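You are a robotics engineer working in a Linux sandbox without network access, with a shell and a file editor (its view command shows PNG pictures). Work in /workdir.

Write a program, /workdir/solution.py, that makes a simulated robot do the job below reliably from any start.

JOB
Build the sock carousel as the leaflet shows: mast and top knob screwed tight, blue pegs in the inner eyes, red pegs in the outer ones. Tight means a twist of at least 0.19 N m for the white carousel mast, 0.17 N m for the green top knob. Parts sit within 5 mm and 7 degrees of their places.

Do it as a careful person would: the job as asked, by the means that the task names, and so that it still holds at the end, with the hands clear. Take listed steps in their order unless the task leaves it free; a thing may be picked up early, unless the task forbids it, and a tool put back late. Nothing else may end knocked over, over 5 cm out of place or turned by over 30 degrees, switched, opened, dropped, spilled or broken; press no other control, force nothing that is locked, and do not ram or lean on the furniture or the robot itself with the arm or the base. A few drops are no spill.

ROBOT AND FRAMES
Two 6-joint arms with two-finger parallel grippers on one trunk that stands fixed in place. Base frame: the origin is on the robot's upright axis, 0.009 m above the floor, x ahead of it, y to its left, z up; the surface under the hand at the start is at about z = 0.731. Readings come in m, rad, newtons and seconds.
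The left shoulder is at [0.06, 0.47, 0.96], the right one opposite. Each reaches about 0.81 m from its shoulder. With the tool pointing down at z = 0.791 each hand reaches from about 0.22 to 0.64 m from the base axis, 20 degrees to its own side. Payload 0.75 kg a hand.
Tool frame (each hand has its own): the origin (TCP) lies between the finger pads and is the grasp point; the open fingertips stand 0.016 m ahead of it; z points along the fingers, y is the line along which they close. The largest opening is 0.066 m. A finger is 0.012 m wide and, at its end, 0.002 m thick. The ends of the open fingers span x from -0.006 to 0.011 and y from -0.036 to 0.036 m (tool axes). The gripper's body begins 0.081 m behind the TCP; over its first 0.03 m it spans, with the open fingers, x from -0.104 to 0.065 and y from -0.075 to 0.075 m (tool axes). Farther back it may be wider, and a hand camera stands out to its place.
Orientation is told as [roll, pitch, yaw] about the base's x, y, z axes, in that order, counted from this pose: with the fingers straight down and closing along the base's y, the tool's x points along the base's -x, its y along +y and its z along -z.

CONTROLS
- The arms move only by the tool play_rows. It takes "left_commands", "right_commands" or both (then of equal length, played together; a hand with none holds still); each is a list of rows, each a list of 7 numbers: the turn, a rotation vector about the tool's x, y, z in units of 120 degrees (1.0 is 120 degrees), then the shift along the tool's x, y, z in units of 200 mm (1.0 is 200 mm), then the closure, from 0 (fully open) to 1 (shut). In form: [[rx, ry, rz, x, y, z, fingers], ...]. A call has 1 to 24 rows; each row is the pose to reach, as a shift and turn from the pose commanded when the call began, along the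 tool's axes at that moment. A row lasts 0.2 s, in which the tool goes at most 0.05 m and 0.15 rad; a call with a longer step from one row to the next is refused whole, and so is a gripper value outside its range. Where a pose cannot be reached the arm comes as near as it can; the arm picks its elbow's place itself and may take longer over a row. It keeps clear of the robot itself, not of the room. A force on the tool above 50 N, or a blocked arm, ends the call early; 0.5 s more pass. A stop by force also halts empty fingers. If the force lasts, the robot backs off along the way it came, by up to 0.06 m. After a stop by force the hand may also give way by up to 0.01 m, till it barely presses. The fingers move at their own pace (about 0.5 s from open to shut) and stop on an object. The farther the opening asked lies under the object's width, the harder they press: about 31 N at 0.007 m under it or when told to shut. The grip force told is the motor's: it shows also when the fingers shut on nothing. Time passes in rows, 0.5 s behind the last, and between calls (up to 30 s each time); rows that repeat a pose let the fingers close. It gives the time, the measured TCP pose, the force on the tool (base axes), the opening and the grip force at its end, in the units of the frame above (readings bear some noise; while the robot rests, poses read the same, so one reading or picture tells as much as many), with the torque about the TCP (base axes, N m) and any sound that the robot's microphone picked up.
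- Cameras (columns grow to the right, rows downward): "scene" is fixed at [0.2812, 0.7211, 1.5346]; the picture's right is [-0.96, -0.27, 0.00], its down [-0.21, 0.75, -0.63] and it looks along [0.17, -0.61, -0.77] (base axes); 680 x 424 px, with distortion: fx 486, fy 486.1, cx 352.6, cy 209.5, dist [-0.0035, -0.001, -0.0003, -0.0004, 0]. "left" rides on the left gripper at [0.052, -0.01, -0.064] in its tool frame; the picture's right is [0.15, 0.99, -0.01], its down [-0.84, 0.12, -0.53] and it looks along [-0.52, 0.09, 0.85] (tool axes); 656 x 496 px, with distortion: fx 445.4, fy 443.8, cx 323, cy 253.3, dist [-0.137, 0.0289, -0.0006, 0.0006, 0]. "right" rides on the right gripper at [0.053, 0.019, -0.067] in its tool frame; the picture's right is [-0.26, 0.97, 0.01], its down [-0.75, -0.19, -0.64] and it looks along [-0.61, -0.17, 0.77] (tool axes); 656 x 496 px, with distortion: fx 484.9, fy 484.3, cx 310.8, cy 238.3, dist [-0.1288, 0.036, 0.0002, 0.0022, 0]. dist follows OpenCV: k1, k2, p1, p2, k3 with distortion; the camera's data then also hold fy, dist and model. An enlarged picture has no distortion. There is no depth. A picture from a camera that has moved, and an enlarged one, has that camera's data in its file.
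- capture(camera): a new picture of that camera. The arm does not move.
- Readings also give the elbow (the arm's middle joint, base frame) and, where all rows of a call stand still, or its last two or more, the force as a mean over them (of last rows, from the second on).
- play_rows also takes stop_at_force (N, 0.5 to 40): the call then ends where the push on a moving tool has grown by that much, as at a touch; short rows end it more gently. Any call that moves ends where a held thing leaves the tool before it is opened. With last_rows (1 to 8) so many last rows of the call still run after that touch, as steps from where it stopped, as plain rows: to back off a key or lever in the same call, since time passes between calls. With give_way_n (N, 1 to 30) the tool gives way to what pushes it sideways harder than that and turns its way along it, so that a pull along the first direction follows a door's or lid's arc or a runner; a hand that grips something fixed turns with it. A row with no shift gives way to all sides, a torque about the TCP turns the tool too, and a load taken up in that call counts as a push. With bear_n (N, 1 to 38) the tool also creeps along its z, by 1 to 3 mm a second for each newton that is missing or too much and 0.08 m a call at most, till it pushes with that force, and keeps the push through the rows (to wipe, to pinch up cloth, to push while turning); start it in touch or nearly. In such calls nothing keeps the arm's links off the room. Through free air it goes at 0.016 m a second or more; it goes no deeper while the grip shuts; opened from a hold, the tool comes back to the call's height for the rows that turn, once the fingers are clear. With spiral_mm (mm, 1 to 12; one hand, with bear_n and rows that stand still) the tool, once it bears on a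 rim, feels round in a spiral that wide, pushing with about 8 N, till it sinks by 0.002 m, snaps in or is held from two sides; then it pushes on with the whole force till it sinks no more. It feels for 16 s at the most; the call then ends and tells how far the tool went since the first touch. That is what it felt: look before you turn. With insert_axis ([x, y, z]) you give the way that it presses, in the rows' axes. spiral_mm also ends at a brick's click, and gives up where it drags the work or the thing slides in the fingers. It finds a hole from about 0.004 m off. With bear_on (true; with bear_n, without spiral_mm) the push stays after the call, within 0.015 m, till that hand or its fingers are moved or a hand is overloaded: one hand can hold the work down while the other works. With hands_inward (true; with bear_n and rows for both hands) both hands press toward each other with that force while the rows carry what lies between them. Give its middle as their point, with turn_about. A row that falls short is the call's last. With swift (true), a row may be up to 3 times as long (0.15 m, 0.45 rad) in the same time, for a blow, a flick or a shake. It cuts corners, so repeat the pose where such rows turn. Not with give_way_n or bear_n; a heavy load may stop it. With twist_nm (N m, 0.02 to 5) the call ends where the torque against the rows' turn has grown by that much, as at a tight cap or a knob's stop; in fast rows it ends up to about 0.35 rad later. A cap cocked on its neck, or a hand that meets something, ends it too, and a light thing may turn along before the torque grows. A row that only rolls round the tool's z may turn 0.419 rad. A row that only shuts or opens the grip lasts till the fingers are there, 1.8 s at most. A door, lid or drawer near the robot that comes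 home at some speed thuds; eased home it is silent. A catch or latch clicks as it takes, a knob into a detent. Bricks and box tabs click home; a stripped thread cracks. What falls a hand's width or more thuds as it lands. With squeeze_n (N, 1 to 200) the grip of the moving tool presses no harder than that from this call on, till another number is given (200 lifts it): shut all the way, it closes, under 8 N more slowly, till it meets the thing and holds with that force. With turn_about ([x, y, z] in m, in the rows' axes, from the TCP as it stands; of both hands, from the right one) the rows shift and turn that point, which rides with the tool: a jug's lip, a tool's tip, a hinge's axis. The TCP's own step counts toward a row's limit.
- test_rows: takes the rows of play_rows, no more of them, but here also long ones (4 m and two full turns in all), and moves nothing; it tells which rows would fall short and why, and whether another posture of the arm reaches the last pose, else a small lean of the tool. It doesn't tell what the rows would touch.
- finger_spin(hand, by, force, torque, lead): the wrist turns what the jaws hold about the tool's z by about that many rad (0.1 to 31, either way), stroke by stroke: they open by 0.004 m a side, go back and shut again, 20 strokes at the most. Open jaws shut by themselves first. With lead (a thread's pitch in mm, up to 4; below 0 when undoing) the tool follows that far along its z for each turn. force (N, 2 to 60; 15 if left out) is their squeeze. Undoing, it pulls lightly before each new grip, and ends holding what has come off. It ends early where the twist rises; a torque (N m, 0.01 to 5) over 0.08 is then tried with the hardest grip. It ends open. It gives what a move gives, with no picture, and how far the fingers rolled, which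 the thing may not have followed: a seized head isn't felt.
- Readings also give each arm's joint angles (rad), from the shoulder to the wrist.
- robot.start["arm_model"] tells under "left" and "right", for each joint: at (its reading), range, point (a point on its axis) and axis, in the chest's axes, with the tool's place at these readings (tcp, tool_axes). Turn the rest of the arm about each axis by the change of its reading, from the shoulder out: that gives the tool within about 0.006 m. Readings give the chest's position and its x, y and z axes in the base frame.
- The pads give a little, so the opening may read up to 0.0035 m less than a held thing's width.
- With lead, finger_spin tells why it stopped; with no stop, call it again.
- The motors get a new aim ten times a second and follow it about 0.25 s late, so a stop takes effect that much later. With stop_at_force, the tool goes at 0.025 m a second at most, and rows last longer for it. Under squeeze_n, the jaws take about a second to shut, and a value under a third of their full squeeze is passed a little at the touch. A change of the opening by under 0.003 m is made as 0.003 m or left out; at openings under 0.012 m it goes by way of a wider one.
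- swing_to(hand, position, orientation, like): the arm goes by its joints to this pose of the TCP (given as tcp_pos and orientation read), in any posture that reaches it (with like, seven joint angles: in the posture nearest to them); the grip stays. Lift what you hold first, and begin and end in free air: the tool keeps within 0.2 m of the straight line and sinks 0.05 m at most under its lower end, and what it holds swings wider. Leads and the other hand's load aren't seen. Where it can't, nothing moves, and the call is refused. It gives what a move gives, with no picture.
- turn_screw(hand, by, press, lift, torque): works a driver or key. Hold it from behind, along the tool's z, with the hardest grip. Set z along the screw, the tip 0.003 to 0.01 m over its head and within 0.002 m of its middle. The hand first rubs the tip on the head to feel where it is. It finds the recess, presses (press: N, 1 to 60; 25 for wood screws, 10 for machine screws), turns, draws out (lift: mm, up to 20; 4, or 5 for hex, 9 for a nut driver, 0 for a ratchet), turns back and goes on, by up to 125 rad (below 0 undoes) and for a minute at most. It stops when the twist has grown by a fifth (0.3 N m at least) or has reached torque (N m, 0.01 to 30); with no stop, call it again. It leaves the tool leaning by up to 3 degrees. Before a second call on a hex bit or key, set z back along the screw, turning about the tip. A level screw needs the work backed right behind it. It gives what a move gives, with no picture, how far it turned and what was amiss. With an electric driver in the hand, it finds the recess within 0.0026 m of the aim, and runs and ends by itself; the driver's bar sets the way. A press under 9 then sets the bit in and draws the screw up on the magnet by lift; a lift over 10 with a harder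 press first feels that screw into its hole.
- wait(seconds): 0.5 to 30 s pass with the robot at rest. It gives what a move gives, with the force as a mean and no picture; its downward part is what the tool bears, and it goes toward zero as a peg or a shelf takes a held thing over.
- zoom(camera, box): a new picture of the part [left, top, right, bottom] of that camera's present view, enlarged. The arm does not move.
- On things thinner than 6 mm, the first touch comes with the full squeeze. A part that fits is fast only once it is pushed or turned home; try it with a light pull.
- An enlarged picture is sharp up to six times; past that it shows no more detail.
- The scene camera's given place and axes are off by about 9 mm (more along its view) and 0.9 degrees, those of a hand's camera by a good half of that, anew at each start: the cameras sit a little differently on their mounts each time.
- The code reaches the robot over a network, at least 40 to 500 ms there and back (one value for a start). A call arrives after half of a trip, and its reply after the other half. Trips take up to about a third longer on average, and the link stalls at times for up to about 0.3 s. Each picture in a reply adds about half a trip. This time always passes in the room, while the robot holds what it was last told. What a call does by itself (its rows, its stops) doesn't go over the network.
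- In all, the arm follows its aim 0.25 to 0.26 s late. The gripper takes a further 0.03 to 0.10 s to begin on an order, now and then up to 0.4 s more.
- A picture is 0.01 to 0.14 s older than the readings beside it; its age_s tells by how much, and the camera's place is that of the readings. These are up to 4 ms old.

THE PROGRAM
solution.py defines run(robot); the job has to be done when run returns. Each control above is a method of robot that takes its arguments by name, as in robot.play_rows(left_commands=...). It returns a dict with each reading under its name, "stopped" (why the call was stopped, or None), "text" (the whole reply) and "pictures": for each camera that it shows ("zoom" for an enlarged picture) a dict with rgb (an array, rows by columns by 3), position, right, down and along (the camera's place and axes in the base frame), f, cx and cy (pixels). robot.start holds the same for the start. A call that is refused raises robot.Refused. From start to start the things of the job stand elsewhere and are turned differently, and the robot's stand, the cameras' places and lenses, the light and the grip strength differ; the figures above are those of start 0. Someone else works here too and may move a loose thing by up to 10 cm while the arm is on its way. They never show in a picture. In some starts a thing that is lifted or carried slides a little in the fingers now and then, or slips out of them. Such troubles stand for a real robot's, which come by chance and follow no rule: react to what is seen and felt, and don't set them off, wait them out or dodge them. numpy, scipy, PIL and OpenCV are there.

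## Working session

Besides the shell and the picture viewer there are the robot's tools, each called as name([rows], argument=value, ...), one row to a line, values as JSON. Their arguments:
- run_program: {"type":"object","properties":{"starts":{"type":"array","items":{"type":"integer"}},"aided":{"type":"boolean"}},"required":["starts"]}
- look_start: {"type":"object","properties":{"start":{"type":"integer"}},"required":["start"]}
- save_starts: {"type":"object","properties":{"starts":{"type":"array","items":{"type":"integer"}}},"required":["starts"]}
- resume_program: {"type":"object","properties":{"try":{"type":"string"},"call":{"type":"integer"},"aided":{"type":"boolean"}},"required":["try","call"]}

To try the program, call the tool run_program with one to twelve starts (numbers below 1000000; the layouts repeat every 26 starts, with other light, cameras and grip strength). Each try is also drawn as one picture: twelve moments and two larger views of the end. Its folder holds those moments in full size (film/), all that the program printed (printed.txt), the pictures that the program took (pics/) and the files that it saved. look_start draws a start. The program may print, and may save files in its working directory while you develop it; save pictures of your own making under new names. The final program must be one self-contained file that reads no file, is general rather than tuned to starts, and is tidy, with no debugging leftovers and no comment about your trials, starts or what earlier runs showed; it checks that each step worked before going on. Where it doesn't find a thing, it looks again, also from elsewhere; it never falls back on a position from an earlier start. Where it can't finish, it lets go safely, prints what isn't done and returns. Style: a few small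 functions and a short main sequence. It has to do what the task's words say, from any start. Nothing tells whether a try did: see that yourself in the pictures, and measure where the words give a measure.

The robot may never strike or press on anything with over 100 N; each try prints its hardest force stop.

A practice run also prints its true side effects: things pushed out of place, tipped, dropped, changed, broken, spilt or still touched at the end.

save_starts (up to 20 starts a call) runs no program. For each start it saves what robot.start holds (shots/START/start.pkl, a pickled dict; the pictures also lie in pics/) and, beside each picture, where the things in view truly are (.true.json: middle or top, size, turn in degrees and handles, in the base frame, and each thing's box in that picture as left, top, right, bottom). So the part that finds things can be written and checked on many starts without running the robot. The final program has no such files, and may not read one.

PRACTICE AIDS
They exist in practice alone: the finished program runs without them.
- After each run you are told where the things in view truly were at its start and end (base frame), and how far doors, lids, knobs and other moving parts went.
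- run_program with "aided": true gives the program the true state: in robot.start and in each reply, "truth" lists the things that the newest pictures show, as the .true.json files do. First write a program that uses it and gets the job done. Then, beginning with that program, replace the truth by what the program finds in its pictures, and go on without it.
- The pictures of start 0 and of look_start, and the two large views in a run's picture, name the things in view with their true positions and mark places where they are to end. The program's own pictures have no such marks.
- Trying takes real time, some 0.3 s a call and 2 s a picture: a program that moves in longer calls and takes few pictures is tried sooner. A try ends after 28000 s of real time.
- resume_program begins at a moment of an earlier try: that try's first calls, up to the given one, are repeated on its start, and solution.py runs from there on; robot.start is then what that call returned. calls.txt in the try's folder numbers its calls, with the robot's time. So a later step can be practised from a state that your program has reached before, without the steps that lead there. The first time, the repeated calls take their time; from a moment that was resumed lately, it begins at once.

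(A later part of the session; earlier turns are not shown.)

```bash
cd /workdir && cat src/32_parts.py src/33_job.py src/35_fit.py src/40_calibrate.py src/50_hand.py
```

```text
SOCKET, INNER_EYE, OUTER_EYE = 19.6, 55.4, 108.4
FOOT = Shape(Loft((0, 75), (10, 75), (16, 67.9), (26.1, 16), (32, 16)),
             Loft((32, 4), (43, 4), (44, 3), coloured=False))
MAST = Shape(Loft((0, 12.2), (0.4, 12.6), (131, 12.6), (131, 17), (135, 17)),
             Loft((135, 6), (179, 6), (181, 4), (191, 4), (192, 3), coloured=False))
COLLAR = Shape(Loft((0, 15.4), (0.6, 16), (8.4, 16), (9, 15.4)),
               Loft((0, 7.6), (1.2, 6.4), (7.8, 6.4), (9, 7.6), hole=True))
HUB = Shape(Loft(*[(z, r, 27.1, 27.1) for z, r in ((0, 0), (0.6, 1.3), (1.9, 1.9), (26.1, 1.9), (27.4, 1.3), (28, 0))]),
            Loft((0, 6.4), (28, 6.4), hole=True),
            *[Loft(*[(z, 0, 6.25, 6.25, *(SOCKET * way[:2])) for z in (4, 28)], hole=True) for way in (X, Y, -X, -Y)])
ARM = Shape(Loft((-3, 0, 4.6, 4.6), (0, 0, 6, 6), (22, 0, 6, 6)),
            Loft(*[(z, 0, 52, 5.95, 46.05) for z in (22, 31)]),
            *[Loft((22, 13.5, 0, 0, x), (31, 13.5, 0, 0, x)) for x in (INNER_EYE, OUTER_EYE)],
            *[Loft((22, 9.05, 0, 0, x), (29.7, 9.05, 0, 0, x), (31, 10.4, 0, 0, x), hole=True)
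              for x in (INNER_EYE, OUTER_EYE)])
KNOB = Shape(Loft((0, 27), (2.4, 27), (3, 26.4), (3, 14.7), (19.6, 14.5), (22.7, 12)))
PEG = Shape(Loft((0, 0, 4.1, 2.9), (8, 0, 4.1, 4.7), (25.7, 0, 4.1, 4.7), (49, 0, 4.1, 6.95)),
            Loft((49, 6.5), (51, 8.45), (60.1, 8.45), (60.1, 11.8), (69, 11.8), (71, 9.8)))
TRAY = Loft((-4, 8, 143, 93), (1, 8, 143, 93))
PEG_TRAY = Shape(TRAY, Loft((0, 16, 0, 0, 98, -60), (34, 16, 0, 0, 98, -60)),
                 *[Loft((54, 13, 0, 0, x, y), (64, 13, 0, 0, x, y)) for x in (-103, -13) for y in (-72, -24, 24, 72)])
ARM_TRAY = Shape(TRAY, *[Loft((0, r, 11 - r, 0, x, y), (20, r, 11 - r, 0, x, y))
                         for x in (-123, -73, -23, 27) for r, y in ((11, 57), (2, -22))])
LEAFLET = Shape(Loft((-12, 0, 260, 200), (12, 0, 260, 200)))
TRUNK = Shape(Loft((0, 0, 160, 700), (850, 0, 160, 700)), *[Loft((0, 70, 0, 0, 60, y), (990, 70, 0, 0, 60, y)) for y in (-470, 470)])
FINGERTIPS = np.array([3.5, 0, 16]) * MM


def finger(sign, gap=0.0):
    return Loft((-45, 0, 22.5, 11.1, -2, sign * (gap / 2 + 17.6)), (16, 0, 4.95, 0.75, 3.55, sign * (gap / 2 + 0.6)))


FINGERS = {sign: Shape(finger(sign)) for sign in (1, -1)}


def fingers(tool, gap):
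    return [Body(shape, "black", tool @ shift(sign * gap / 2 * Y)) for sign, shape in FINGERS.items()]


# ---------------------------------------------------------------- the leaflet's steps, and ways to grip each part

Step = namedtuple("Step", "name shape colour base seats depth thread", defaults=[0])
Grip = namedtuple("Grip", "pose width cost")
QUARTERS, ALL_ROUND = turn(Z, np.arange(0, 360, 90) * DEG), turn(Z, np.arange(0, 360, 15) * DEG)
SYMMETRY = {FOOT: ALL_ROUND, MAST: ALL_ROUND, COLLAR: np.r_[ALL_ROUND, ALL_ROUND @ about(4.5 * MM * Z, turn(X, np.pi))],
            HUB: QUARTERS, ARM: QUARTERS[:1], KNOB: ALL_ROUND, PEG: ALL_ROUND}


def offset(x, z):
    return shift(np.array([x, 0, z]) * MM)


STEPS = [Step("white mast", MAST, "white", FOOT, [offset(0, 32)], 6 * MM, thread=6 * MM),
         Step("black collar", COLLAR, "black", MAST, [offset(0, 135)], 57 * MM),
         Step("green hub", HUB, "green", MAST, [offset(0, 144)], 48 * MM),
         Step("white arms", ARM, "white", HUB, QUARTERS @ offset(SOCKET, 6), 25 * MM),
         Step("green knob", KNOB, "green", HUB, [offset(0, 39.5)], 2 * MM, thread=6.5 * MM),
         Step("blue pegs", PEG, "blue", ARM, [offset(INNER_EYE, -29.1)], 60 * MM),
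         Step("red pegs", PEG, "red", ARM, [offset(OUTER_EYE, -29.1)], 60 * MM)]
COUNT = {MAST: 1, COLLAR: 1, HUB: 1, ARM: 4, KNOB: 1, PEG: 4}


def grips(x, z, width, pitches, turned=np.eye(4), cost=0.0):
    """Grips across the part's y at that point. At a pitch above 0 the camera looks from lower down and sees more."""
    return [Grip(offset(x, z) @ turned @ turn(Y, -pitch * DEG) @ frame(DOWN), width * MM,
                 cost + abs(pitch - 10) / 60 + ramp(-pitch, 0, 30)) for pitch in pitches]


PITCHES = [-90, -75, -60, -45, -35, -25, -12, 0, 10, 18, 25, 31, 37, 45, 60, 75, 90]
GRIPS = {FOOT: grips(0, 33, 32, PITCHES[3:-2]),
         MAST: grips(0, 133, 34, PITCHES[3:-3]) + grips(0, 100, 25.2, [-105, -90, -75, -60, 60, 75, 90, 105]),
         COLLAR: grips(0, 7, 32, PITCHES), HUB: grips(0, 15, 58, PITCHES), KNOB: grips(0, 12, 29, PITCHES),
         ARM: grips(2, 29, 12, PITCHES[3:-3]) + grips(2, 29, 12, PITCHES[3:-3], QUARTERS[2], 0.7),
         PEG: grips(0, 66.5, 23.6, PITCHES)}
PAD = np.array([3.5, 0, 12]) * MM


# ---------------------------------------------------------------- fitting shapes to pictures

Match = namedtuple("Match", "share count")


def outline(body, picture, covers):
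    """The body's edges that the picture can show: their numbers, and which of them border on something else."""
    eye, edges = picture.camera[:3, 3], body.shape.edges
    facing = np.einsum("nj,nkj->nk", body.to_local(eye) - edges[:, 0], edges[:, 2:]) > 0
    contour = facing[:, 0] != facing[:, 1]
    crease = facing.all(1) & (np.sum(edges[:, 2] * edges[:, 3], 1) < 0.82)
    chosen = np.flatnonzero(contour | crease)
    chosen = chosen[picture.shows(body.to_world(edges[chosen, 0]))]
    chosen = chosen[::1 + len(chosen) // 700]
    for cover in covers:
        chosen = chosen[~cover.blocks(body.to_world(edges[chosen, 0]), eye)]
    beside = body.to_world(edges[chosen, 0] + 0.7 * MM * unit(edges[chosen, 2] + edges[chosen, 3]))
    free = ~body.blocks(2 * beside - eye, eye)
    return chosen, contour[chosen] & free & body.shape.coloured[chosen]


def find_edges(body, picture, chosen, border, reach):
    """Seeks each edge in the picture. Gives points, normals, offsets along them and strengths from 0 to 1."""
    edges = body.shape.edges[chosen]
    points, (tangents, outward) = body.to_world(edges[:, 0]), [edges[:, 1], edges[:, 2] + edges[:, 3]] @ body.pose[:3, :3].T
    sight = points - picture.camera[:3, 3]
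    normals = unit(np.cross(tangents, sight))
    normals *= np.sign(np.sum(normals * outward, 1, keepdims=True) + 1e-9)
    pixel = norm(sight, axis=1) / picture.lens[0, 0]
    step = np.maximum(0.7 * pixel, reach / 10)[:, None]
    offsets = np.arange(-24, 25) * step
    line = points[:, None] + offsets[..., None] * normals[:, None]
    rgb = np.mean([sample(picture.rgb, picture.project(line + (k * pixel[:, None] * tangents)[:, None]))
                   for k in (-1.5, 0, 1.5)], 0)
    slope = norm(ndimage.gaussian_filter1d(rgb, 1.0, axis=1, order=1), axis=2)
    slope /= np.sqrt(rgb.mean((1, 2))[:, None] + 20)
    alike = picture.likeness(body.colour, rgb)
    leaves = np.roll(alike, 3, 1) * (1 - 0.75 * np.roll(alike, -3, 1))
    strength = slope / (slope + 0.4) * np.where(border[:, None], 0.1 + 0.9 * leaves, 0.5)
    strength *= (slope >= np.roll(slope, 1, 1)) & (slope > np.roll(slope, -1, 1))
    near = np.exp(-0.5 * (offsets / np.maximum(reach, 1.5 * pixel[:, None])) ** 2)
    rows, best = np.arange(len(points)), 3 + (strength ** 2 * near)[:, 3:-3].argmax(1)
    before, peak, after = (slope[rows, best + k] for k in (-1, 0, 1))
    between = np.clip((after - before) / (2 * np.maximum(2 * peak - before - after, 1e-6)), -0.5, 0.5)
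    return points, normals, offsets[rows, best] + between * step[:, 0], strength[rows, best], pixel


def fit(bodies, pictures, others=(), reach=3 * MM, slack=(0.1, 0.1, 0.1, 0.01, 0.01, 0.01, 0)):
    """Moves the bodies as one until their edges lie on those in the pictures.

    slack tells how far the first may be off: in turn about its axes, in place along the base's axes, and in scale.
    Returns the share of their border that was found, and a count of all edges found less those missed.
    """
    lead, total, slack = bodies[0], np.zeros(7), np.array(slack) + 1e-7
    covers = [*bodies, *(other for other in others if other not in bodies)]
    for stage, reach in enumerate(np.geomspace(reach, 0.25 * MM, 8)):
        if stage % 3 == 0:
            seen = [(body, p, *outline(body, p, covers + p.covers)) for body in bodies for p in pictures]
            seen = [view for view in seen if len(view[2])]
            if sum(view[3].sum() for view in seen) < 12:
                return Match(0.0, 0.0)
        points, normals, offsets, strength, pixel = map(np.concatenate, zip(*[find_edges(*view, reach) for view in seen]))
        pivot = lead.core
        effect = np.c_[np.cross(points - pivot, normals) @ lead.pose[:3, :3], normals, np.sum((points - pivot) * normals, 1)]
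        noise, move = np.maximum(0.6 * reach, 0.8 * pixel), np.zeros(7)
        for _ in range(5):
            weight = (strength / noise / (1 + ((offsets - effect @ move) / noise) ** 2 / 2)) ** 2 / (1 + len(points) / 60)
            move = np.linalg.solve(effect.T * weight @ effect + np.diag(slack ** -2),
                                   effect.T @ (weight * offsets) - total / slack ** 2)
        total += move
        lead.scale *= 1 + move[6]
        displace(bodies, frame(rot(lead.pose[:3, :3] @ move[:3]), pivot + move[3:6]) @ shift(-lead.core))
    on_edge = (abs(offsets - effect @ move) < np.maximum(0.4 * MM, 1.2 * pixel)) & (strength > 0.18)
    return Match(on_edge[np.concatenate([view[3] for view in seen])].mean(), np.sum(on_edge - 0.35))


# ---------------------------------------------------------------- self-calibration

PARKED = np.array([-0.2, -0.6, 2.0, 0, 1.5, 0])
SURVEY = np.array([[-0.3, -0.4, 2.0, 0.0, 1.7, -1.3], [0.3, -0.1, 1.6, -0.1, 1.6, -1.5],
                   [1.1, -0.2, 2.0, -0.8, 0.7, -2.1], [0.9, 0.0, 1.8, -0.8, 1.8, -1.1],
                   [0.8, 0.4, 1.0, 0.0, 1.8, -1.0], [0.4, -0.3, 1.9, -0.1, 1.9, 0.1],
                   [0.9, -0.3, 1.9, 0.0, 1.5, 0.4], [0.5, 0.2, 1.3, 0.1, 2.0, 0.8],
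                   [1.0, 0.7, 0.6, 0.1, 1.4, 1.4], [0.7, -0.2, 2.0, 0.7, 1.2, 0.6],
                   [0.3, -0.5, 2.3, 0.8, 0.6, 2.1], [-0.2, 0.2, 1.4, 0.7, 1.6, 2.2]])


def fingertips_in_camera(pictures):
    """Where one hand's open fingers end, from the mean of its pictures, in which only they are sharp."""
    mean = copy.copy(pictures[0])
    mean.rgb, mean.covers = np.mean([picture.rgb for picture in pictures], 0).astype(np.uint8), []
    jaws = Body(Shape(finger(1, mean.gap / MM), finger(-1, mean.gap / MM)), "black", mean.tool)
    fit([jaws], [mean], reach=8 * MM, slack=(0, 0, 0, 0.01, 0.01, 0.01, 0))
    found = fit([jaws], [mean], slack=(0.005, 0.005, 0.005, 0.01, 0.01, 0.01, 0)).share
    return apply(inv(mean.camera), jaws.to_world(FINGERTIPS)), 0.4 * MM if found > 0.75 else 1.0


def features(picture):
    hsv = cv2.cvtColor(cv2.GaussianBlur(picture.rgb, (0, 0), 2), cv2.COLOR_RGB2HSV)
    dark = ((hsv[..., 2] < 110) & (hsv[..., 1] < 70) | (hsv[..., 2] < 40)).astype(np.uint8)
    dark = cv2.dilate(cv2.morphologyEx(dark, cv2.MORPH_OPEN, np.ones((15, 15))), np.ones((21, 21)))
    sift = cv2.SIFT_create(1500, contrastThreshold=0.015, enable_precise_upscale=True)
    keys, words = sift.detectAndCompute(cv2.cvtColor(picture.rgb, cv2.COLOR_RGB2GRAY), 1 - dark)
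    return np.array([key.pt for key in keys]), np.sqrt(words / words.sum(1, keepdims=True))


def feature_tracks(pictures):
    """Spots seen in three pictures or more: each sighting's picture, spot and direction in the camera."""
    pixels, words = zip(*map(features, pictures))
    flat = [(spots - p.lens[:2, 2]) / p.lens.diagonal()[:2] for p, spots in zip(pictures, pixels)]
    first = np.cumsum([0] + [len(spots) for spots in flat])
    links = []
    for i, j in itertools.combinations(range(len(pictures)), 2):
        apart = 1 - words[i] @ words[j].T
        best, two = apart.argmin(1), np.partition(apart, 1, axis=1)
        a = np.flatnonzero((two[:, 0] < 0.6 * two[:, 1]) & (apart.argmin(0)[best] == np.arange(len(best))))
        if len(a) >= 16:
            agree = cv2.findEssentialMat(flat[i][a], flat[j][best[a]], np.eye(3), cv2.RANSAC, 0.999, 0.002)[1]
            if agree is not None and agree.sum() >= 14:
                links.append(np.c_[a + first[i], best[a] + first[j]][agree.ravel() > 0])
    links = np.vstack(links)
    graph = sparse.coo_matrix((np.ones(len(links)), links.T), (first[-1], first[-1]))
    spot = connected_components(graph, directed=False)[1]
    keep = np.bincount(spot)[spot] >= 3
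    shot = np.repeat(np.arange(len(pictures)), np.diff(first))
    directions = unit(np.c_[np.vstack(flat), np.ones(first[-1])])
    return shot[keep], np.unique(spot[keep], return_inverse=True)[1], directions[keep]


def triangulate(pictures, tracks, weights):
    """The spots' places, and the angle by which each sighting misses its spot."""
    shot, spot, directions = tracks
    cameras = np.array([picture.camera for picture in pictures])[shot]
    rays, origins = np.einsum("nij,nj->ni", cameras[:, :3, :3], directions), cameras[:, :3, 3]
    across = np.eye(3) - rays[:, :, None] * rays[:, None, :]
    total = sparse.csr_matrix((weights ** 2, (spot, np.arange(len(spot)))))
    places = np.linalg.solve((total @ across.reshape(-1, 9)).reshape(-1, 3, 3) + 1e-12 * np.eye(3),
                             (total @ np.einsum("nij,nj->ni", across, origins))[..., None])[..., 0]
    return places, unit(places[spot] - origins) - rays


def calibrate(hands, pictures):
    """Finds the joint offsets and camera mounts that make all pictures agree; returns the spots seen."""
    tracks = feature_tracks(pictures)
    tips = [fingertips_in_camera([p for p in pictures if p.hand is hand]) for hand in hands]
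    spread = np.array([0.018, 0.006, 0.006, 0.04, 0.02, 0.04, 0.006, 0.006, 0.006, 0.004, 0.004, 0.008])

    def misses(errors):
        for hand, error in zip(hands, errors.reshape(-1, 12) * spread):
            hand.offsets, hand.mount = error[:6], hand.told_mount @ frame(rot(error[6:9]), error[9:])
        for picture in pictures:
            picture.place()
        return triangulate(pictures, tracks, weights)[1]

    def residuals(errors):
        sightings = (misses(errors) * weights[:, None]).ravel() / tolerance
        ends = [(apply(hand.mount, tip) - FINGERTIPS) / doubt for hand, (tip, doubt) in zip(hands, tips)]
        return np.concatenate([sightings, errors, *ends])

    best, weights = np.zeros(12 * len(hands)), np.ones(len(tracks[0]))
    for tolerance in (0.05, 0.02, 0.01, 0.005, 0.002, 0.001, 0.001):
        for _ in range(3):
            weights = 1 / (1 + (norm(misses(best), axis=1) / (2 * tolerance)) ** 2)
        best = least_squares(residuals, best, max_nfev=3).x
    miss = norm(misses(best), axis=1)
    if np.median(miss) > 0.002:
        raise Failed("the hand cameras' pictures do not agree")
    return triangulate(pictures, tracks, weights)[0][np.bincount(tracks[1], miss < 0.0015) >= 3]


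# ---------------------------------------------------------------- one hand

OPEN = 66 * MM
SAG = np.array([0, 2.2, 1.55, 0, 0, 0]) / 1000
FRICTION = np.array([2.4, 5.5, 3.4, 1.5, 2.3, 3.5]) / 1000


def eased(count):
    return 0.5 - 0.5 * np.cos(np.pi * np.arange(1, count + 1) / count)


class Hand:
    """An arm with its gripper and camera. Poses and joint angles are the true ones unless called otherwise."""

    def __init__(self, robot, side):
        self.robot, self.side, self.reply = robot, side, robot.start
        data = robot.start["pictures"][side]
        axes = Rotation.from_matrix(np.c_[data["right"], data["down"], data["along"]]).as_matrix()
        self.mount = self.told_mount = inv(self.told_pose()) @ frame(axes, data["position"])
        self.offsets, self.trim, self.colour_cast = np.zeros(6), np.zeros(6), np.array([0, -0.05])
        self.aim, self.goal, self.opening = self.told_pose(), self.joints, OPEN
        self.load, self.hold, self.taken = None, None, None

    def read(self, name):
        return np.array(self.reply[f"{self.side}_{name}"])

    def told_pose(self):
        return frame(Rotation.from_euler("xyz", self.read("orientation")).as_matrix() @ DOWN, self.read("tcp_pos"))

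    def motor_joints(self):
        return inverse(self.side, self.told_pose())

    @property
    def joints(self):
        return self.motor_joints() + self.offsets

    @property
    def tool(self):
        return forward(self.side, self.joints)

    @property
    def gap(self):
        return float(self.read("finger_gap"))

    def command(self, q, step):
        """The pose to ask for so that the soft joints, moving by that step, come to these angles."""
        fore = 4.54 * np.sin(q[1] + q[2])
        load = np.array([0, 7.84 * np.sin(q[1]) + 1.41 * np.cos(q[1]) + fore, fore, 0, 0, 0])
        way = np.clip(step / (0.05 * abs(step[:5]).max() + 1e-6), -1, 1)
        return forward(self.side, q - self.offsets + self.trim - SAG * load + way * (FRICTION + 0.0008 * abs(load)))

    def play(self, aims, **options):
        """Plays rows to these commanded poses; returns whether it got to the end."""
        rows = []
        for begin, end in zip([self.aim, *aims], aims):
            step = inv(begin) @ end
            rolls = norm(step[:3, 3]) + norm(step[:2, 2]) < 1e-7
            count = 1 + int(max(norm(step[:3, 3]) / 0.048, norm(rotvec(step)) / (0.41 if rolls else 0.147)))
            rows.extend(blend(begin, end, np.arange(1, count + 1) / count))
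        for first in range(0, len(rows), 24):
            steps = inv(self.aim) @ rows[first:first + 24]
            numbers = np.c_[rotvec(steps) / (120 * DEG), steps[:, :3, 3] / 0.2, [1 - self.opening / OPEN] * len(steps)]
            self.reply = self.robot.play_rows(**{self.side + "_commands": numbers.tolist()}, **options)
            self.aim = self.aim @ steps[-1]
            if self.reply["stopped"]:
                self.aim, self.goal = self.told_pose(), self.joints
                return False
        return True

    def anchor(self):
        """Rows only give steps: this makes the commanded pose known again."""
        axes = self.aim[:3, :3] @ DOWN
        orientation = np.array([np.arctan2(axes[2, 1], axes[2, 2]), -np.arcsin(np.clip(axes[2, 0], -1, 1)), heading(axes[:, 0])])
        self.reply = self.robot.swing_to(hand=self.side, position=self.aim[:3, 3].tolist(), orientation=orientation.tolist())

    def follow(self, path, **options):
        aims = [self.command(q, step) for q, step in zip(path, np.diff([self.goal, *path], axis=0))]
        self.goal = path[-1]
        return self.play(aims, **options)

    def travel(self, path):
        """Moves along a path of the joints at an even speed."""
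        poses = forward(self.side, path)
        steps = inv(poses[:-1]) @ poses[1:]
        rows = np.cumsum([0, *np.maximum(norm(steps[:, :3, 3], axis=1) / 0.03, norm(rotvec(steps), axis=1) / 0.095)])
        times = rows[-1] * eased(3 + int(rows[-1]))
        return self.follow(np.column_stack([np.interp(times, rows, angles) for angles in path.T]))

    def slide(self, pose, pace=12 * MM):
        """Moves straight, by about that much a row."""
        begin = forward(self.side, self.goal)
        step = inv(begin) @ pose
        count = 2 + int((norm(step[:3, 3]) + 0.2 * norm(rotvec(step))) / pace)
        path = inverse(self.side, blend(begin, pose, eased(count)))
        if joint_room(path[-1]) < -0.12 or abs(np.diff([self.goal, *path], axis=0)).max() > 1:
            raise Failed("a pose is out of reach")
        return self.follow(path)

    def settle(self, pose, tolerance=1.0 * MM, point=0 * Z):
        """Corrects by the readings until that point of the tool is in its place."""
        goal = inverse(self.side, pose)
        for _ in range(6):
            if norm(apply(self.tool, point) - apply(pose, point)) < tolerance:
                break
            self.goal = self.joints
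            self.follow([goal])
            self.trim = 0.5 * (self.trim + np.clip(goal - self.joints, -0.02, 0.02))
        self.trim = np.zeros(6)

    def press(self, force):
        """Bears down with about that force from where the tool stands; with 0 the arm rests without strain."""
        self.goal = self.joints
        elbow, *_, tool = chain(self.side, self.goal)[1:]
        levers = norm(tool[:2, 3] - [SHOULDER[self.side][:2], elbow[:2, 3]], axis=1)
        self.trim = np.r_[0, force * levers * [0.0046, 0.0054], 0, 0, 0]
        self.follow([self.goal] * 2)

    def grip(self, opening, **options):
        self.opening = np.clip(opening, 0, OPEN)
        self.play([self.aim], **options)

    def capture(self):
        if self.load:
            self.load.pose = self.tool @ self.hold
        return Picture(self, self.robot.capture(camera=self.side)["pictures"][self.side])
```

```bash
cd /workdir && cat src/55_bench.py src/60_stock.py src/65_plan.py
```

```text
# ---------------------------------------------------------------- the bench, and moving about over it

class Bench:
    """The hands, and what is known of the table and the things on it."""

    def __init__(self, robot):
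        self.hands = [Hand(robot, side) for side in SHOULDER]
        self.errors = (Failed, robot.Refused)
        self.height, self.table = 0.75, np.ones(GRID)
        self.fixtures, self.loose, self.built, self.tight = [Body(TRUNK, "black", np.eye(4))], [], [], set()
        self.setbacks = 0

    @property
    def foot(self):
        return self.built[0]

    def bodies(self, *but):
        loads = [hand.load for hand in self.hands if hand.load]
        return [body for body in self.fixtures + self.loose + self.built + loads if body not in but]

    def other(self, hand):
        return self.hands[hand is self.hands[0]]

    def nearest_hand(self, point):
        return min(self.hands, key=lambda hand: norm(point - SHOULDER[hand.side]))

    def within_table(self, points):
        return look_up(self.table, cells_of(points[..., :2] - CORNER))


def of_kind(bodies, step):
    return [body for body in bodies if (body.shape, body.colour) == (step.shape, step.colour)]


def hand_balls(hand, q, gap, with_load):
    """Centres and radii of balls that cover the fingers, the gripper, its cameras, the forearm and the load."""
    balls = [(0, y, -92, 27) for y in (-54, -27, 0, 27, 54)] + [(55, hand.mount[1, 3] / MM, -75, 23)]
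    balls += [(-80, 0, -130, 42), (-40, 0, -112, 28), (0, 0, -130, 40), (0, 0, -170, 40)]
    for sign, z in itertools.product((1, -1), (15.2, 11, 5, -3, -14, -28, -45, -62)):
        sections = finger(sign, gap / MM).sections / MM
        length, radius, x, y = (np.interp(z, sections[:, 0], column) for column in sections.T[2:])
        balls += [(x + k * (length - radius), y, z, radius) for k in (-1, 0, 1)]
    if hand.load and with_load:
        outside = hand.load.at(hand.hold).to_world(hand.load.shape.edges[:, 0]) / MM
        balls += [(*point, 3) for point in outside[::len(outside) // 30]]
    balls, frames = np.array(balls) * MM, chain(hand.side, q)
    forearm = apply(frames[2], np.outer(np.arange(6), -0.05 * Z))
    return np.concatenate([apply(frames[5], balls[:, :3]), forearm], -2), np.r_[balls[:, 3], [0.04] * 6]


def clearance(bench, hand, q, gap, ignored=(), planning=False):
    """How far each of the hand's balls is from everything else. Plans leave out its load, and an idle other hand."""
    centres, radii = hand_balls(hand, q, gap, not planning)
    room = np.minimum(centres[..., 2] - bench.height + MM, 0.08)
    for body in bench.bodies(hand.load, *ignored):
        local = body.to_local(centres.reshape(-1, 3)).reshape(centres.shape)
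        near = np.maximum(body.shape.low - local, local - body.shape.high).max(-1) < radii + 0.03
        room[near] = np.minimum(room[near], body.shape.distance(local[near]) * body.scale)
    other = bench.other(hand)
    if other.load or not planning:
        others, sizes = hand_balls(other, other.joints, other.gap, with_load=False)
        room = np.minimum(room, (cdist(centres.reshape(-1, 3), others) - sizes).min(1).reshape(room.shape))
    return room - radii


def effort(bench, hand, poses, gap, ignored=()):
    """How awkward each series of tool poses is; infinite where it is out of reach or in collision."""
    q = inverse(hand.side, poses)
    able = (joint_room(q).min(-1) > 0.03) & (abs(np.diff(q, axis=-2)).max((-1, -2), initial=0) < 0.9)
    q, costs = q[able], np.full(able.shape, np.inf)
    if able.any():
        room = clearance(bench, hand, q, gap, ignored, planning=True).min(-2)
        strain = 1.5 * ramp(q[..., 2], 1.1, 0.45) ** 2 + ramp(q[..., 4], 0.7, 0.2) + abs(q) @ [0, 0, 0, 0.15, 0, 0.05]
        crowding = 0.1 * np.sum(ramp(room, 8 * MM, 0) ** 2, -1) + ramp(joint_room(q).min(-1), 0.15, 0)
        costs[able] = np.where(room.min(-1) > -0.5 * MM, strain.mean(-1) + crowding, np.inf)
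    return costs + random.uniform(0, 0.3 * min(bench.setbacks, 3), costs.shape)


def route(bench, hand, goal):
    """A path of the joints that keeps clear of things, and keeps a load over the table."""
    shares = np.linspace(0, 1, 36)
    straight = hand.goal + np.outer(shares, goal - hand.goal)
    detours, trials = np.sin(np.pi * np.outer(shares, [1, 2, 3])) / [1, 2, 3], np.zeros((1, 3, 6))
    for spread in np.geomspace(0.3, 0.08, 8):
        paths = straight + detours @ trials
        room, tool = clearance(bench, hand, paths, max(hand.gap, hand.opening)).min(-1), forward(hand.side, paths)[..., :3, 3]
        wanted = np.minimum(*[room[0, k] + 0.25 * norm(tool - tool[0, k], axis=-1) for k in (0, -1)]).clip(None, 25 * MM)
        lack = np.maximum(wanted - room, 0) / (10 * MM) + 50 * np.maximum(min(0, joint_room(straight).min()) - joint_room(paths), 0)
        faults = np.sum(lack ** 2 + (0.1 * ramp(bench.within_table(tool), 0.04, 0) if hand.load else 0), 1)
        best = np.argmin(faults + norm(trials, axis=(1, 2)))
        if faults[best] < 0.7:
            break
        trials = trials[best] + np.r_[0 * trials[:1], random.normal(0, spread, (40, 3, 6)) * [0.6, 1, 1, 0.5, 1, 0.2]]
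    if room[best].min() < min(0, room[0, 0], room[0, -1]) - 3 * MM:
        raise Failed("there is no clear way for the arm")
    return paths[best]


def go(bench, hand, goal):
    if abs(goal - hand.goal).max() > 1e-3:
        if not hand.travel(route(bench, hand, goal)):
            raise Failed(f"the {hand.side} arm was stopped: {hand.reply['stopped']}")
        hand.anchor()


def park(bench, hand):
    go(bench, hand, PARKED * MIRROR[hand.side])


def go_to(bench, hand, pose):
    if not bench.other(hand).load:
        park(bench, bench.other(hand))
    go(bench, hand, inverse(hand.side, pose))


# ---------------------------------------------------------------- taking stock

def survey(bench):
    """Pictures of the whole table by both hands; after a setback they are taken from other places."""
    pictures = []
    for hand in bench.hands:
        park(bench, bench.other(hand))
        if not hand.load:
            hand.opening = OPEN
        for q in SURVEY * MIRROR[hand.side] + random.normal(0, 0.04 * min(bench.setbacks, 2), SURVEY.shape):
            if joint_room(q) > 0 and clearance(bench, hand, q, OPEN).min() > 20 * MM:
                go(bench, hand, q)
                pictures.append(hand.capture())
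    return pictures


def look_around(bench, hand, point):
    """Close pictures of a point from several sides."""
    yaw, tilt, roll = np.array(combinations(range(0, 360, 30), (5, 25, 45), range(0, 360, 45))) * DEG
    ahead = apply(hand.mount, np.array([0, -0.04, 0.22]))
    poses = shift(point) @ turn(Z, yaw) @ turn(Y, tilt) @ frame(DOWN) @ turn(Z, roll) @ shift(-ahead)
    eyes, chosen = apply(poses, hand.mount[:3, 3]), []
    costs = effort(bench, hand, np.stack([poses, shift(-20 * MM * Z) @ poses], 1), OPEN)
    costs += 5 * ramp(angle_between(eyes - point, Z), 40 * DEG, 70 * DEG)
    while len(chosen) < 5 and costs.min() < np.inf:
        chosen.append(costs.argmin())
        costs += 4 * ramp(norm(eyes - eyes[chosen[-1]], axis=1), 0.15, 0)
    hand.opening = OPEN
    for pose in sorted(poses[chosen], key=lambda pose: inverse(hand.side, pose)[5]):
        go_to(bench, hand, pose)
        yield hand.capture()


def find_foot(bench, pictures, scale, scale_slack):
    model = Body(FOOT, "green", np.eye(4), scale)
    for poses in itertools.islice(guesses(model, pictures, np.arange(0.72, 0.81, VOXEL), bench.table > 0, bench.fixtures), 3):
        foot, slack = model.at(poses[0]), (0, 0, 0, 0.02, 0.02, 0.02, scale_slack)
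        fit([foot], pictures, reach=10 * MM, slack=slack)
        if fit([foot], pictures, slack=slack).share > 0.4:
            return foot
    raise Failed("the foot is not to be found")


def get_bearings(bench):
    """Calibrates the arms and finds the table, the leaflet, the trays, the foot and the parts."""
    pictures = survey(bench)
    leaflet = find_leaflet(calibrate(bench.hands, pictures))
    for hand, sheet in itertools.product(bench.hands, leaflet):
        white_balance(hand, pictures, sheet)
    bench.fixtures[1:] = leaflet
    foot = find_foot(bench, pictures, 1.0, 0.1)
    bench.built, bench.height = [foot], foot.point()[2]
    view = plan_view(pictures, bench.height + 4 * MM)
    bench.table = find_table(view, foot)
    find_parts(bench, pictures)
    peg_side = np.sign(sum(part.core[1] - foot.core[1] for part in bench.loose if part.shape is PEG))
    for shape, side in ((PEG_TRAY, peg_side), (ARM_TRAY, -peg_side)):
        region = (bench.table > 9 * MM) & (side * (CELLS[..., 1] - foot.core[1]) > 0.08)
        bench.fixtures.append(find_tray(view, region, shape, foot))


def search_heights(bench):
    return np.arange(bench.height, max(bench.height + 0.15, *(part.core[2] + 0.06 for part in bench.built)), VOXEL)


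def find_parts(bench, pictures):
    bench.loose = []
    for step in STEPS:
        count = COUNT[step.shape] - len(of_kind(bench.bodies(), step))
        if count:
            model = Body(step.shape, step.colour, np.eye(4), bench.foot.scale)
            bench.loose += find(model, count, pictures, search_heights(bench), bench.table > 0, bench.bodies())


def take_stock(bench):
    """Finds the carousel, how it is turned, and the loose parts anew."""
    pictures = survey(bench)
    displace(bench.built, shift(find_foot(bench, pictures, bench.foot.scale, 0).point() - bench.foot.point()))
    spins, scores = about(bench.foot.point(), turn(Z, np.arange(0, 360, 3) * DEG)), 0
    for part, p in itertools.product(bench.built, pictures):
        points = apply(spins, part.to_world(part.shape.inside))
        scores += np.sum(p.likeness(part.colour, sample(p.rgb, p.project(points))) * p.shows(points), 1)
    displace(bench.built, spins[scores.argmax()])
    fit(bench.built, pictures, reach=8 * MM, slack=CAROUSEL_SLACK)
    find_parts(bench, pictures)


def inspect(bench, part):
    """Makes sure from close by how a part lies."""
    pictures = list(look_around(bench, bench.nearest_hand(part.core), part.core))
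    near = (bench.table > 0) & (norm(CELLS - part.core[:2], axis=2) < 0.09 + part.core[2] - bench.height)
    found = find(part, 1, pictures, search_heights(bench), near, bench.bodies(part))
    if not found:
        raise Failed("a part is not where it seemed to be")
    part.pose, part.share = found[0].pose, 1.0


CAROUSEL_SLACK = (0, 0, 0.1, 0.01, 0.01, 0.002, 0)


def locate(bench, part, picture):
    """Measures a loose or held part anew."""
    for reach in (4 * MM, 10 * MM, 4 * MM):
        if fit([part], [picture], bench.bodies(), reach, (0.05, 0.05, 0.1, 0.005, 0.005, 0.002, 0)).share > 0.45:
            return
    raise Failed("a part is not where it was")


def locate_carousel(bench, part, picture):
    """Measures the carousel anew; returns that part of it as it sits within its play."""
    for reach in (6 * MM, 15 * MM, 6 * MM):
        fit(bench.built, [picture], bench.bodies(), reach, CAROUSEL_SLACK)
        seen = part.at(part.pose)
        if fit([seen], [picture], bench.bodies(part), 2 * MM, (0.003, 0.003, 0.03, 0.002, 0.002, 0.001, 0)).share > 0.45:
            return seen
    raise Failed("the carousel is not where it was")


# ---------------------------------------------------------------- planning how a part gets to its seat

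Seat = namedtuple("Seat", "base pose")
Move = namedtuple("Move", "cost hand body pose width")
NO_MOVE = Move(np.inf, None, None, None, None)
LIFT, STAND_OFF, HOVER, PLAY = 90 * MM, 60 * MM, 25 * MM, 12 * MM


def cheapest(moves):
    return min(moves, key=lambda move: move.cost, default=NO_MOVE)


def spun_like(pose, model, keyed):
    """The pose; unless it is keyed, turned about its axis to come nearest to the model."""
    apart = pose[:3, :3].T @ model[:3, :3]
    return pose if keyed else pose @ turn(Z, np.arctan2(apart[1, 0] - apart[0, 1], apart[0, 0] + apart[1, 1]))


def sits_in(part, pose, rise=0.0):
    """Whether the part has that pose, or stands over it by no more than the rise."""
    apart = inv(pose) @ part.place(SYMMETRY[part.shape])
    apart = apart[norm(rotvec(apart), axis=1).argmin()]
    miss = apply(apart, part.shape.core) - part.shape.core
    askew = norm(rotvec(apart)) if part.shape is ARM else angle_between(apart[:3, 2], Z)
    return norm(miss[:2]) < 4 * MM and -5 * MM < miss[2] < 3.5 * MM + rise and askew < 7 * DEG


def free_seats(bench, step):
    return [Seat(base, pose) for base in bench.built if base.shape is step.base for pose in step.seats
            if not any(sits_in(part, base.place(pose), step.thread) for part in of_kind(bench.built, step))]


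def grip_poses(part, grip):
    return part.place(SYMMETRY[part.shape] @ grip.pose) @ shift(-PAD)


def plan_take(bench, hand, part, grip):
    poses, width = grip_poses(part, grip), grip.width * part.scale
    way = [poses @ shift(-STAND_OFF * k * Z) for k in (1, 0.4, 0)] + [shift(LIFT * k * Z) @ poses for k in (0.4, 1)]
    costs = effort(bench, hand, np.stack(way, -3), min(width + PLAY, OPEN)) + 3 * abs(poses[:, 2, 1]) + grip.cost
    return Move(costs.min(), hand, part, poses[costs.argmin()], width)


def seated_poses(bench, step, seat):
    """The poses that a part may have when it is let go. The hub is to face the hand that puts in the arms."""
    if step.shape is not HUB:
        return seat.base.place(seat.pose @ shift(step.thread * Z) @ SYMMETRY[step.shape])
    arms = [part.core for part in bench.loose if part.shape is ARM] or [seat.base.core]
    facing = heading(seat.base.point() - SHOULDER[bench.nearest_hand(np.mean(arms, 0)).side]) - seat.base.yaw
    return seat.base.place(seat.pose @ turn(Z, facing + sum(combinations(range(0, 360, 90), (-20, 0, 20))) * DEG))


def plan_put(bench, hand, step, seat, hold, width):
    poses = seated_poses(bench, step, seat) @ inv(hold)
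    way = [shift(height * Z) @ poses for height in (step.depth + HOVER + 10 * MM, step.depth / 2, 0)]
    costs = effort(bench, hand, np.stack(way + [poses @ shift(-STAND_OFF * 0.7 * Z)], -3), min(width + PLAY * 0.7, OPEN))
    costs += 1.5 * ramp(bench.within_table(seat.base.place(seat.pose)[:3, 3]), 0.03, 0)
    return Move(costs.min(), hand, seat, poses[costs.argmin()], width)


def plan_transfer(bench, step):
    """The best way to take one of the step's parts such that it can also be put on."""
    best = NO_MOVE
    for grip, hand in itertools.product(sorted(GRIPS[step.shape], key=lambda grip: grip.cost), bench.hands):
        take = cheapest(plan_take(bench, hand, part, grip) for part in of_kind(bench.loose, step) if grip.cost < best.cost)
        if take.cost < best.cost:
            hold = inv(take.pose) @ take.body.pose
            put = cheapest(plan_put(bench, hand, step, seat, hold, take.width) for seat in free_seats(bench, step))
            best = cheapest([best, take._replace(cost=take.cost + put.cost)])
    return best


def plan_with_spin(bench, step):
    """The angle by which to turn the carousel first, if that helps much, and the way to take the part."""
    plans = {0: plan_transfer(bench, step)}
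    if plans[0].cost > 3.5 and any(part.shape is ARM for part in bench.built):
        for angle in np.array([-135, -90, -45, 45, 90, 135, 180]) * DEG:
            spin = about(bench.foot.point(), turn(Z, angle))
            toll = 0.8 + 0.1 * abs(angle) + 0.1 * plan_spin(bench, angle).cost
            displace(bench.built, spin)
            take = plan_transfer(bench, step)
            displace(bench.built, inv(spin))
            plans[angle] = take._replace(cost=take.cost + toll)
    return min(plans.items(), key=lambda plan: plan[1].cost)


def arc(bench, angle, count):
    return about(bench.foot.point(), turn(Z, angle * np.r_[0, eased(count)]))


def plan_spin(bench, angle):
    """The best way to straddle one of the carousel's arms and lead it round."""
    moves, arms = [], [part for part in bench.built if part.shape is ARM]
    for hand, arm in itertools.product(bench.hands, arms):
        poses = np.vstack([grip_poses(arm, grip) for way in QUARTERS[::2] for grip in grips(26, 25, 12, (-15, 0, 15), way)])
        costs = effort(bench, hand, np.stack([poses @ shift(-STAND_OFF * Z), poses], 1), 12 * MM + PLAY)
        costs += effort(bench, hand, arc(bench, angle, 9) @ (poses @ shift(-40 * MM * Z))[:, None], OPEN, bench.built)
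        moves.append(Move(costs.min(), hand, arm, poses[costs.argmin()], 12 * MM * arm.scale))
    return cheapest(moves)


def best_stand(bench):
    """Where the foot can be slid to so that one hand stands upright over it and the other reaches it too."""
    foot, points = bench.foot, np.dstack([CELLS, np.full(GRID, bench.height)])
    taken = bench.table < 0
    for body in bench.bodies(*bench.built):
        taken |= np.minimum(body.distance(points), body.distance(points + 8 * MM * Z)) < 0
    room = VOXEL * ndimage.distance_transform_edt(~taken) - FOOT.high[0] * foot.scale
    on_the_way = look_up(room, cells_of(np.linspace(foot.point()[:2], CELLS, 12) - CORNER))
    near, far = np.sort([norm(CELLS - shoulder[:2], axis=2) for shoulder in SHOULDER.values()], 0)
    costs = (np.maximum(near - 0.49, 0) / 0.04) ** 2 + (np.maximum(far - 0.57, 0) / 0.07) ** 2 + norm(points - foot.point(), axis=2)
    costs += 2 * ramp(room, 25 * MM, 5 * MM) ** 2 + 100 * (on_the_way.min(0) < np.minimum(on_the_way[0] - VOXEL, 8 * MM))
    return points[np.unravel_index(costs.argmin(), GRID)], look_up(costs, cells_of(foot.point()[:2] - CORNER)) - costs.min()


def plan_drag(bench, way):
    moves = []
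    for hand, grip in itertools.product(bench.hands, GRIPS[FOOT]):
        poses, width = grip_poses(bench.foot, grip), grip.width * bench.foot.scale
        costs = effort(bench, hand, np.stack([poses @ shift(-STAND_OFF * Z), poses], 1), width + PLAY) + grip.cost
        costs += effort(bench, hand, shift(np.outer([0, 0.5, 1], way)) @ poses[:, None], width + PLAY, bench.built)
        moves.append(Move(costs.min(), hand, bench.foot, poses[costs.argmin()], width))
    return cheapest(moves)
```

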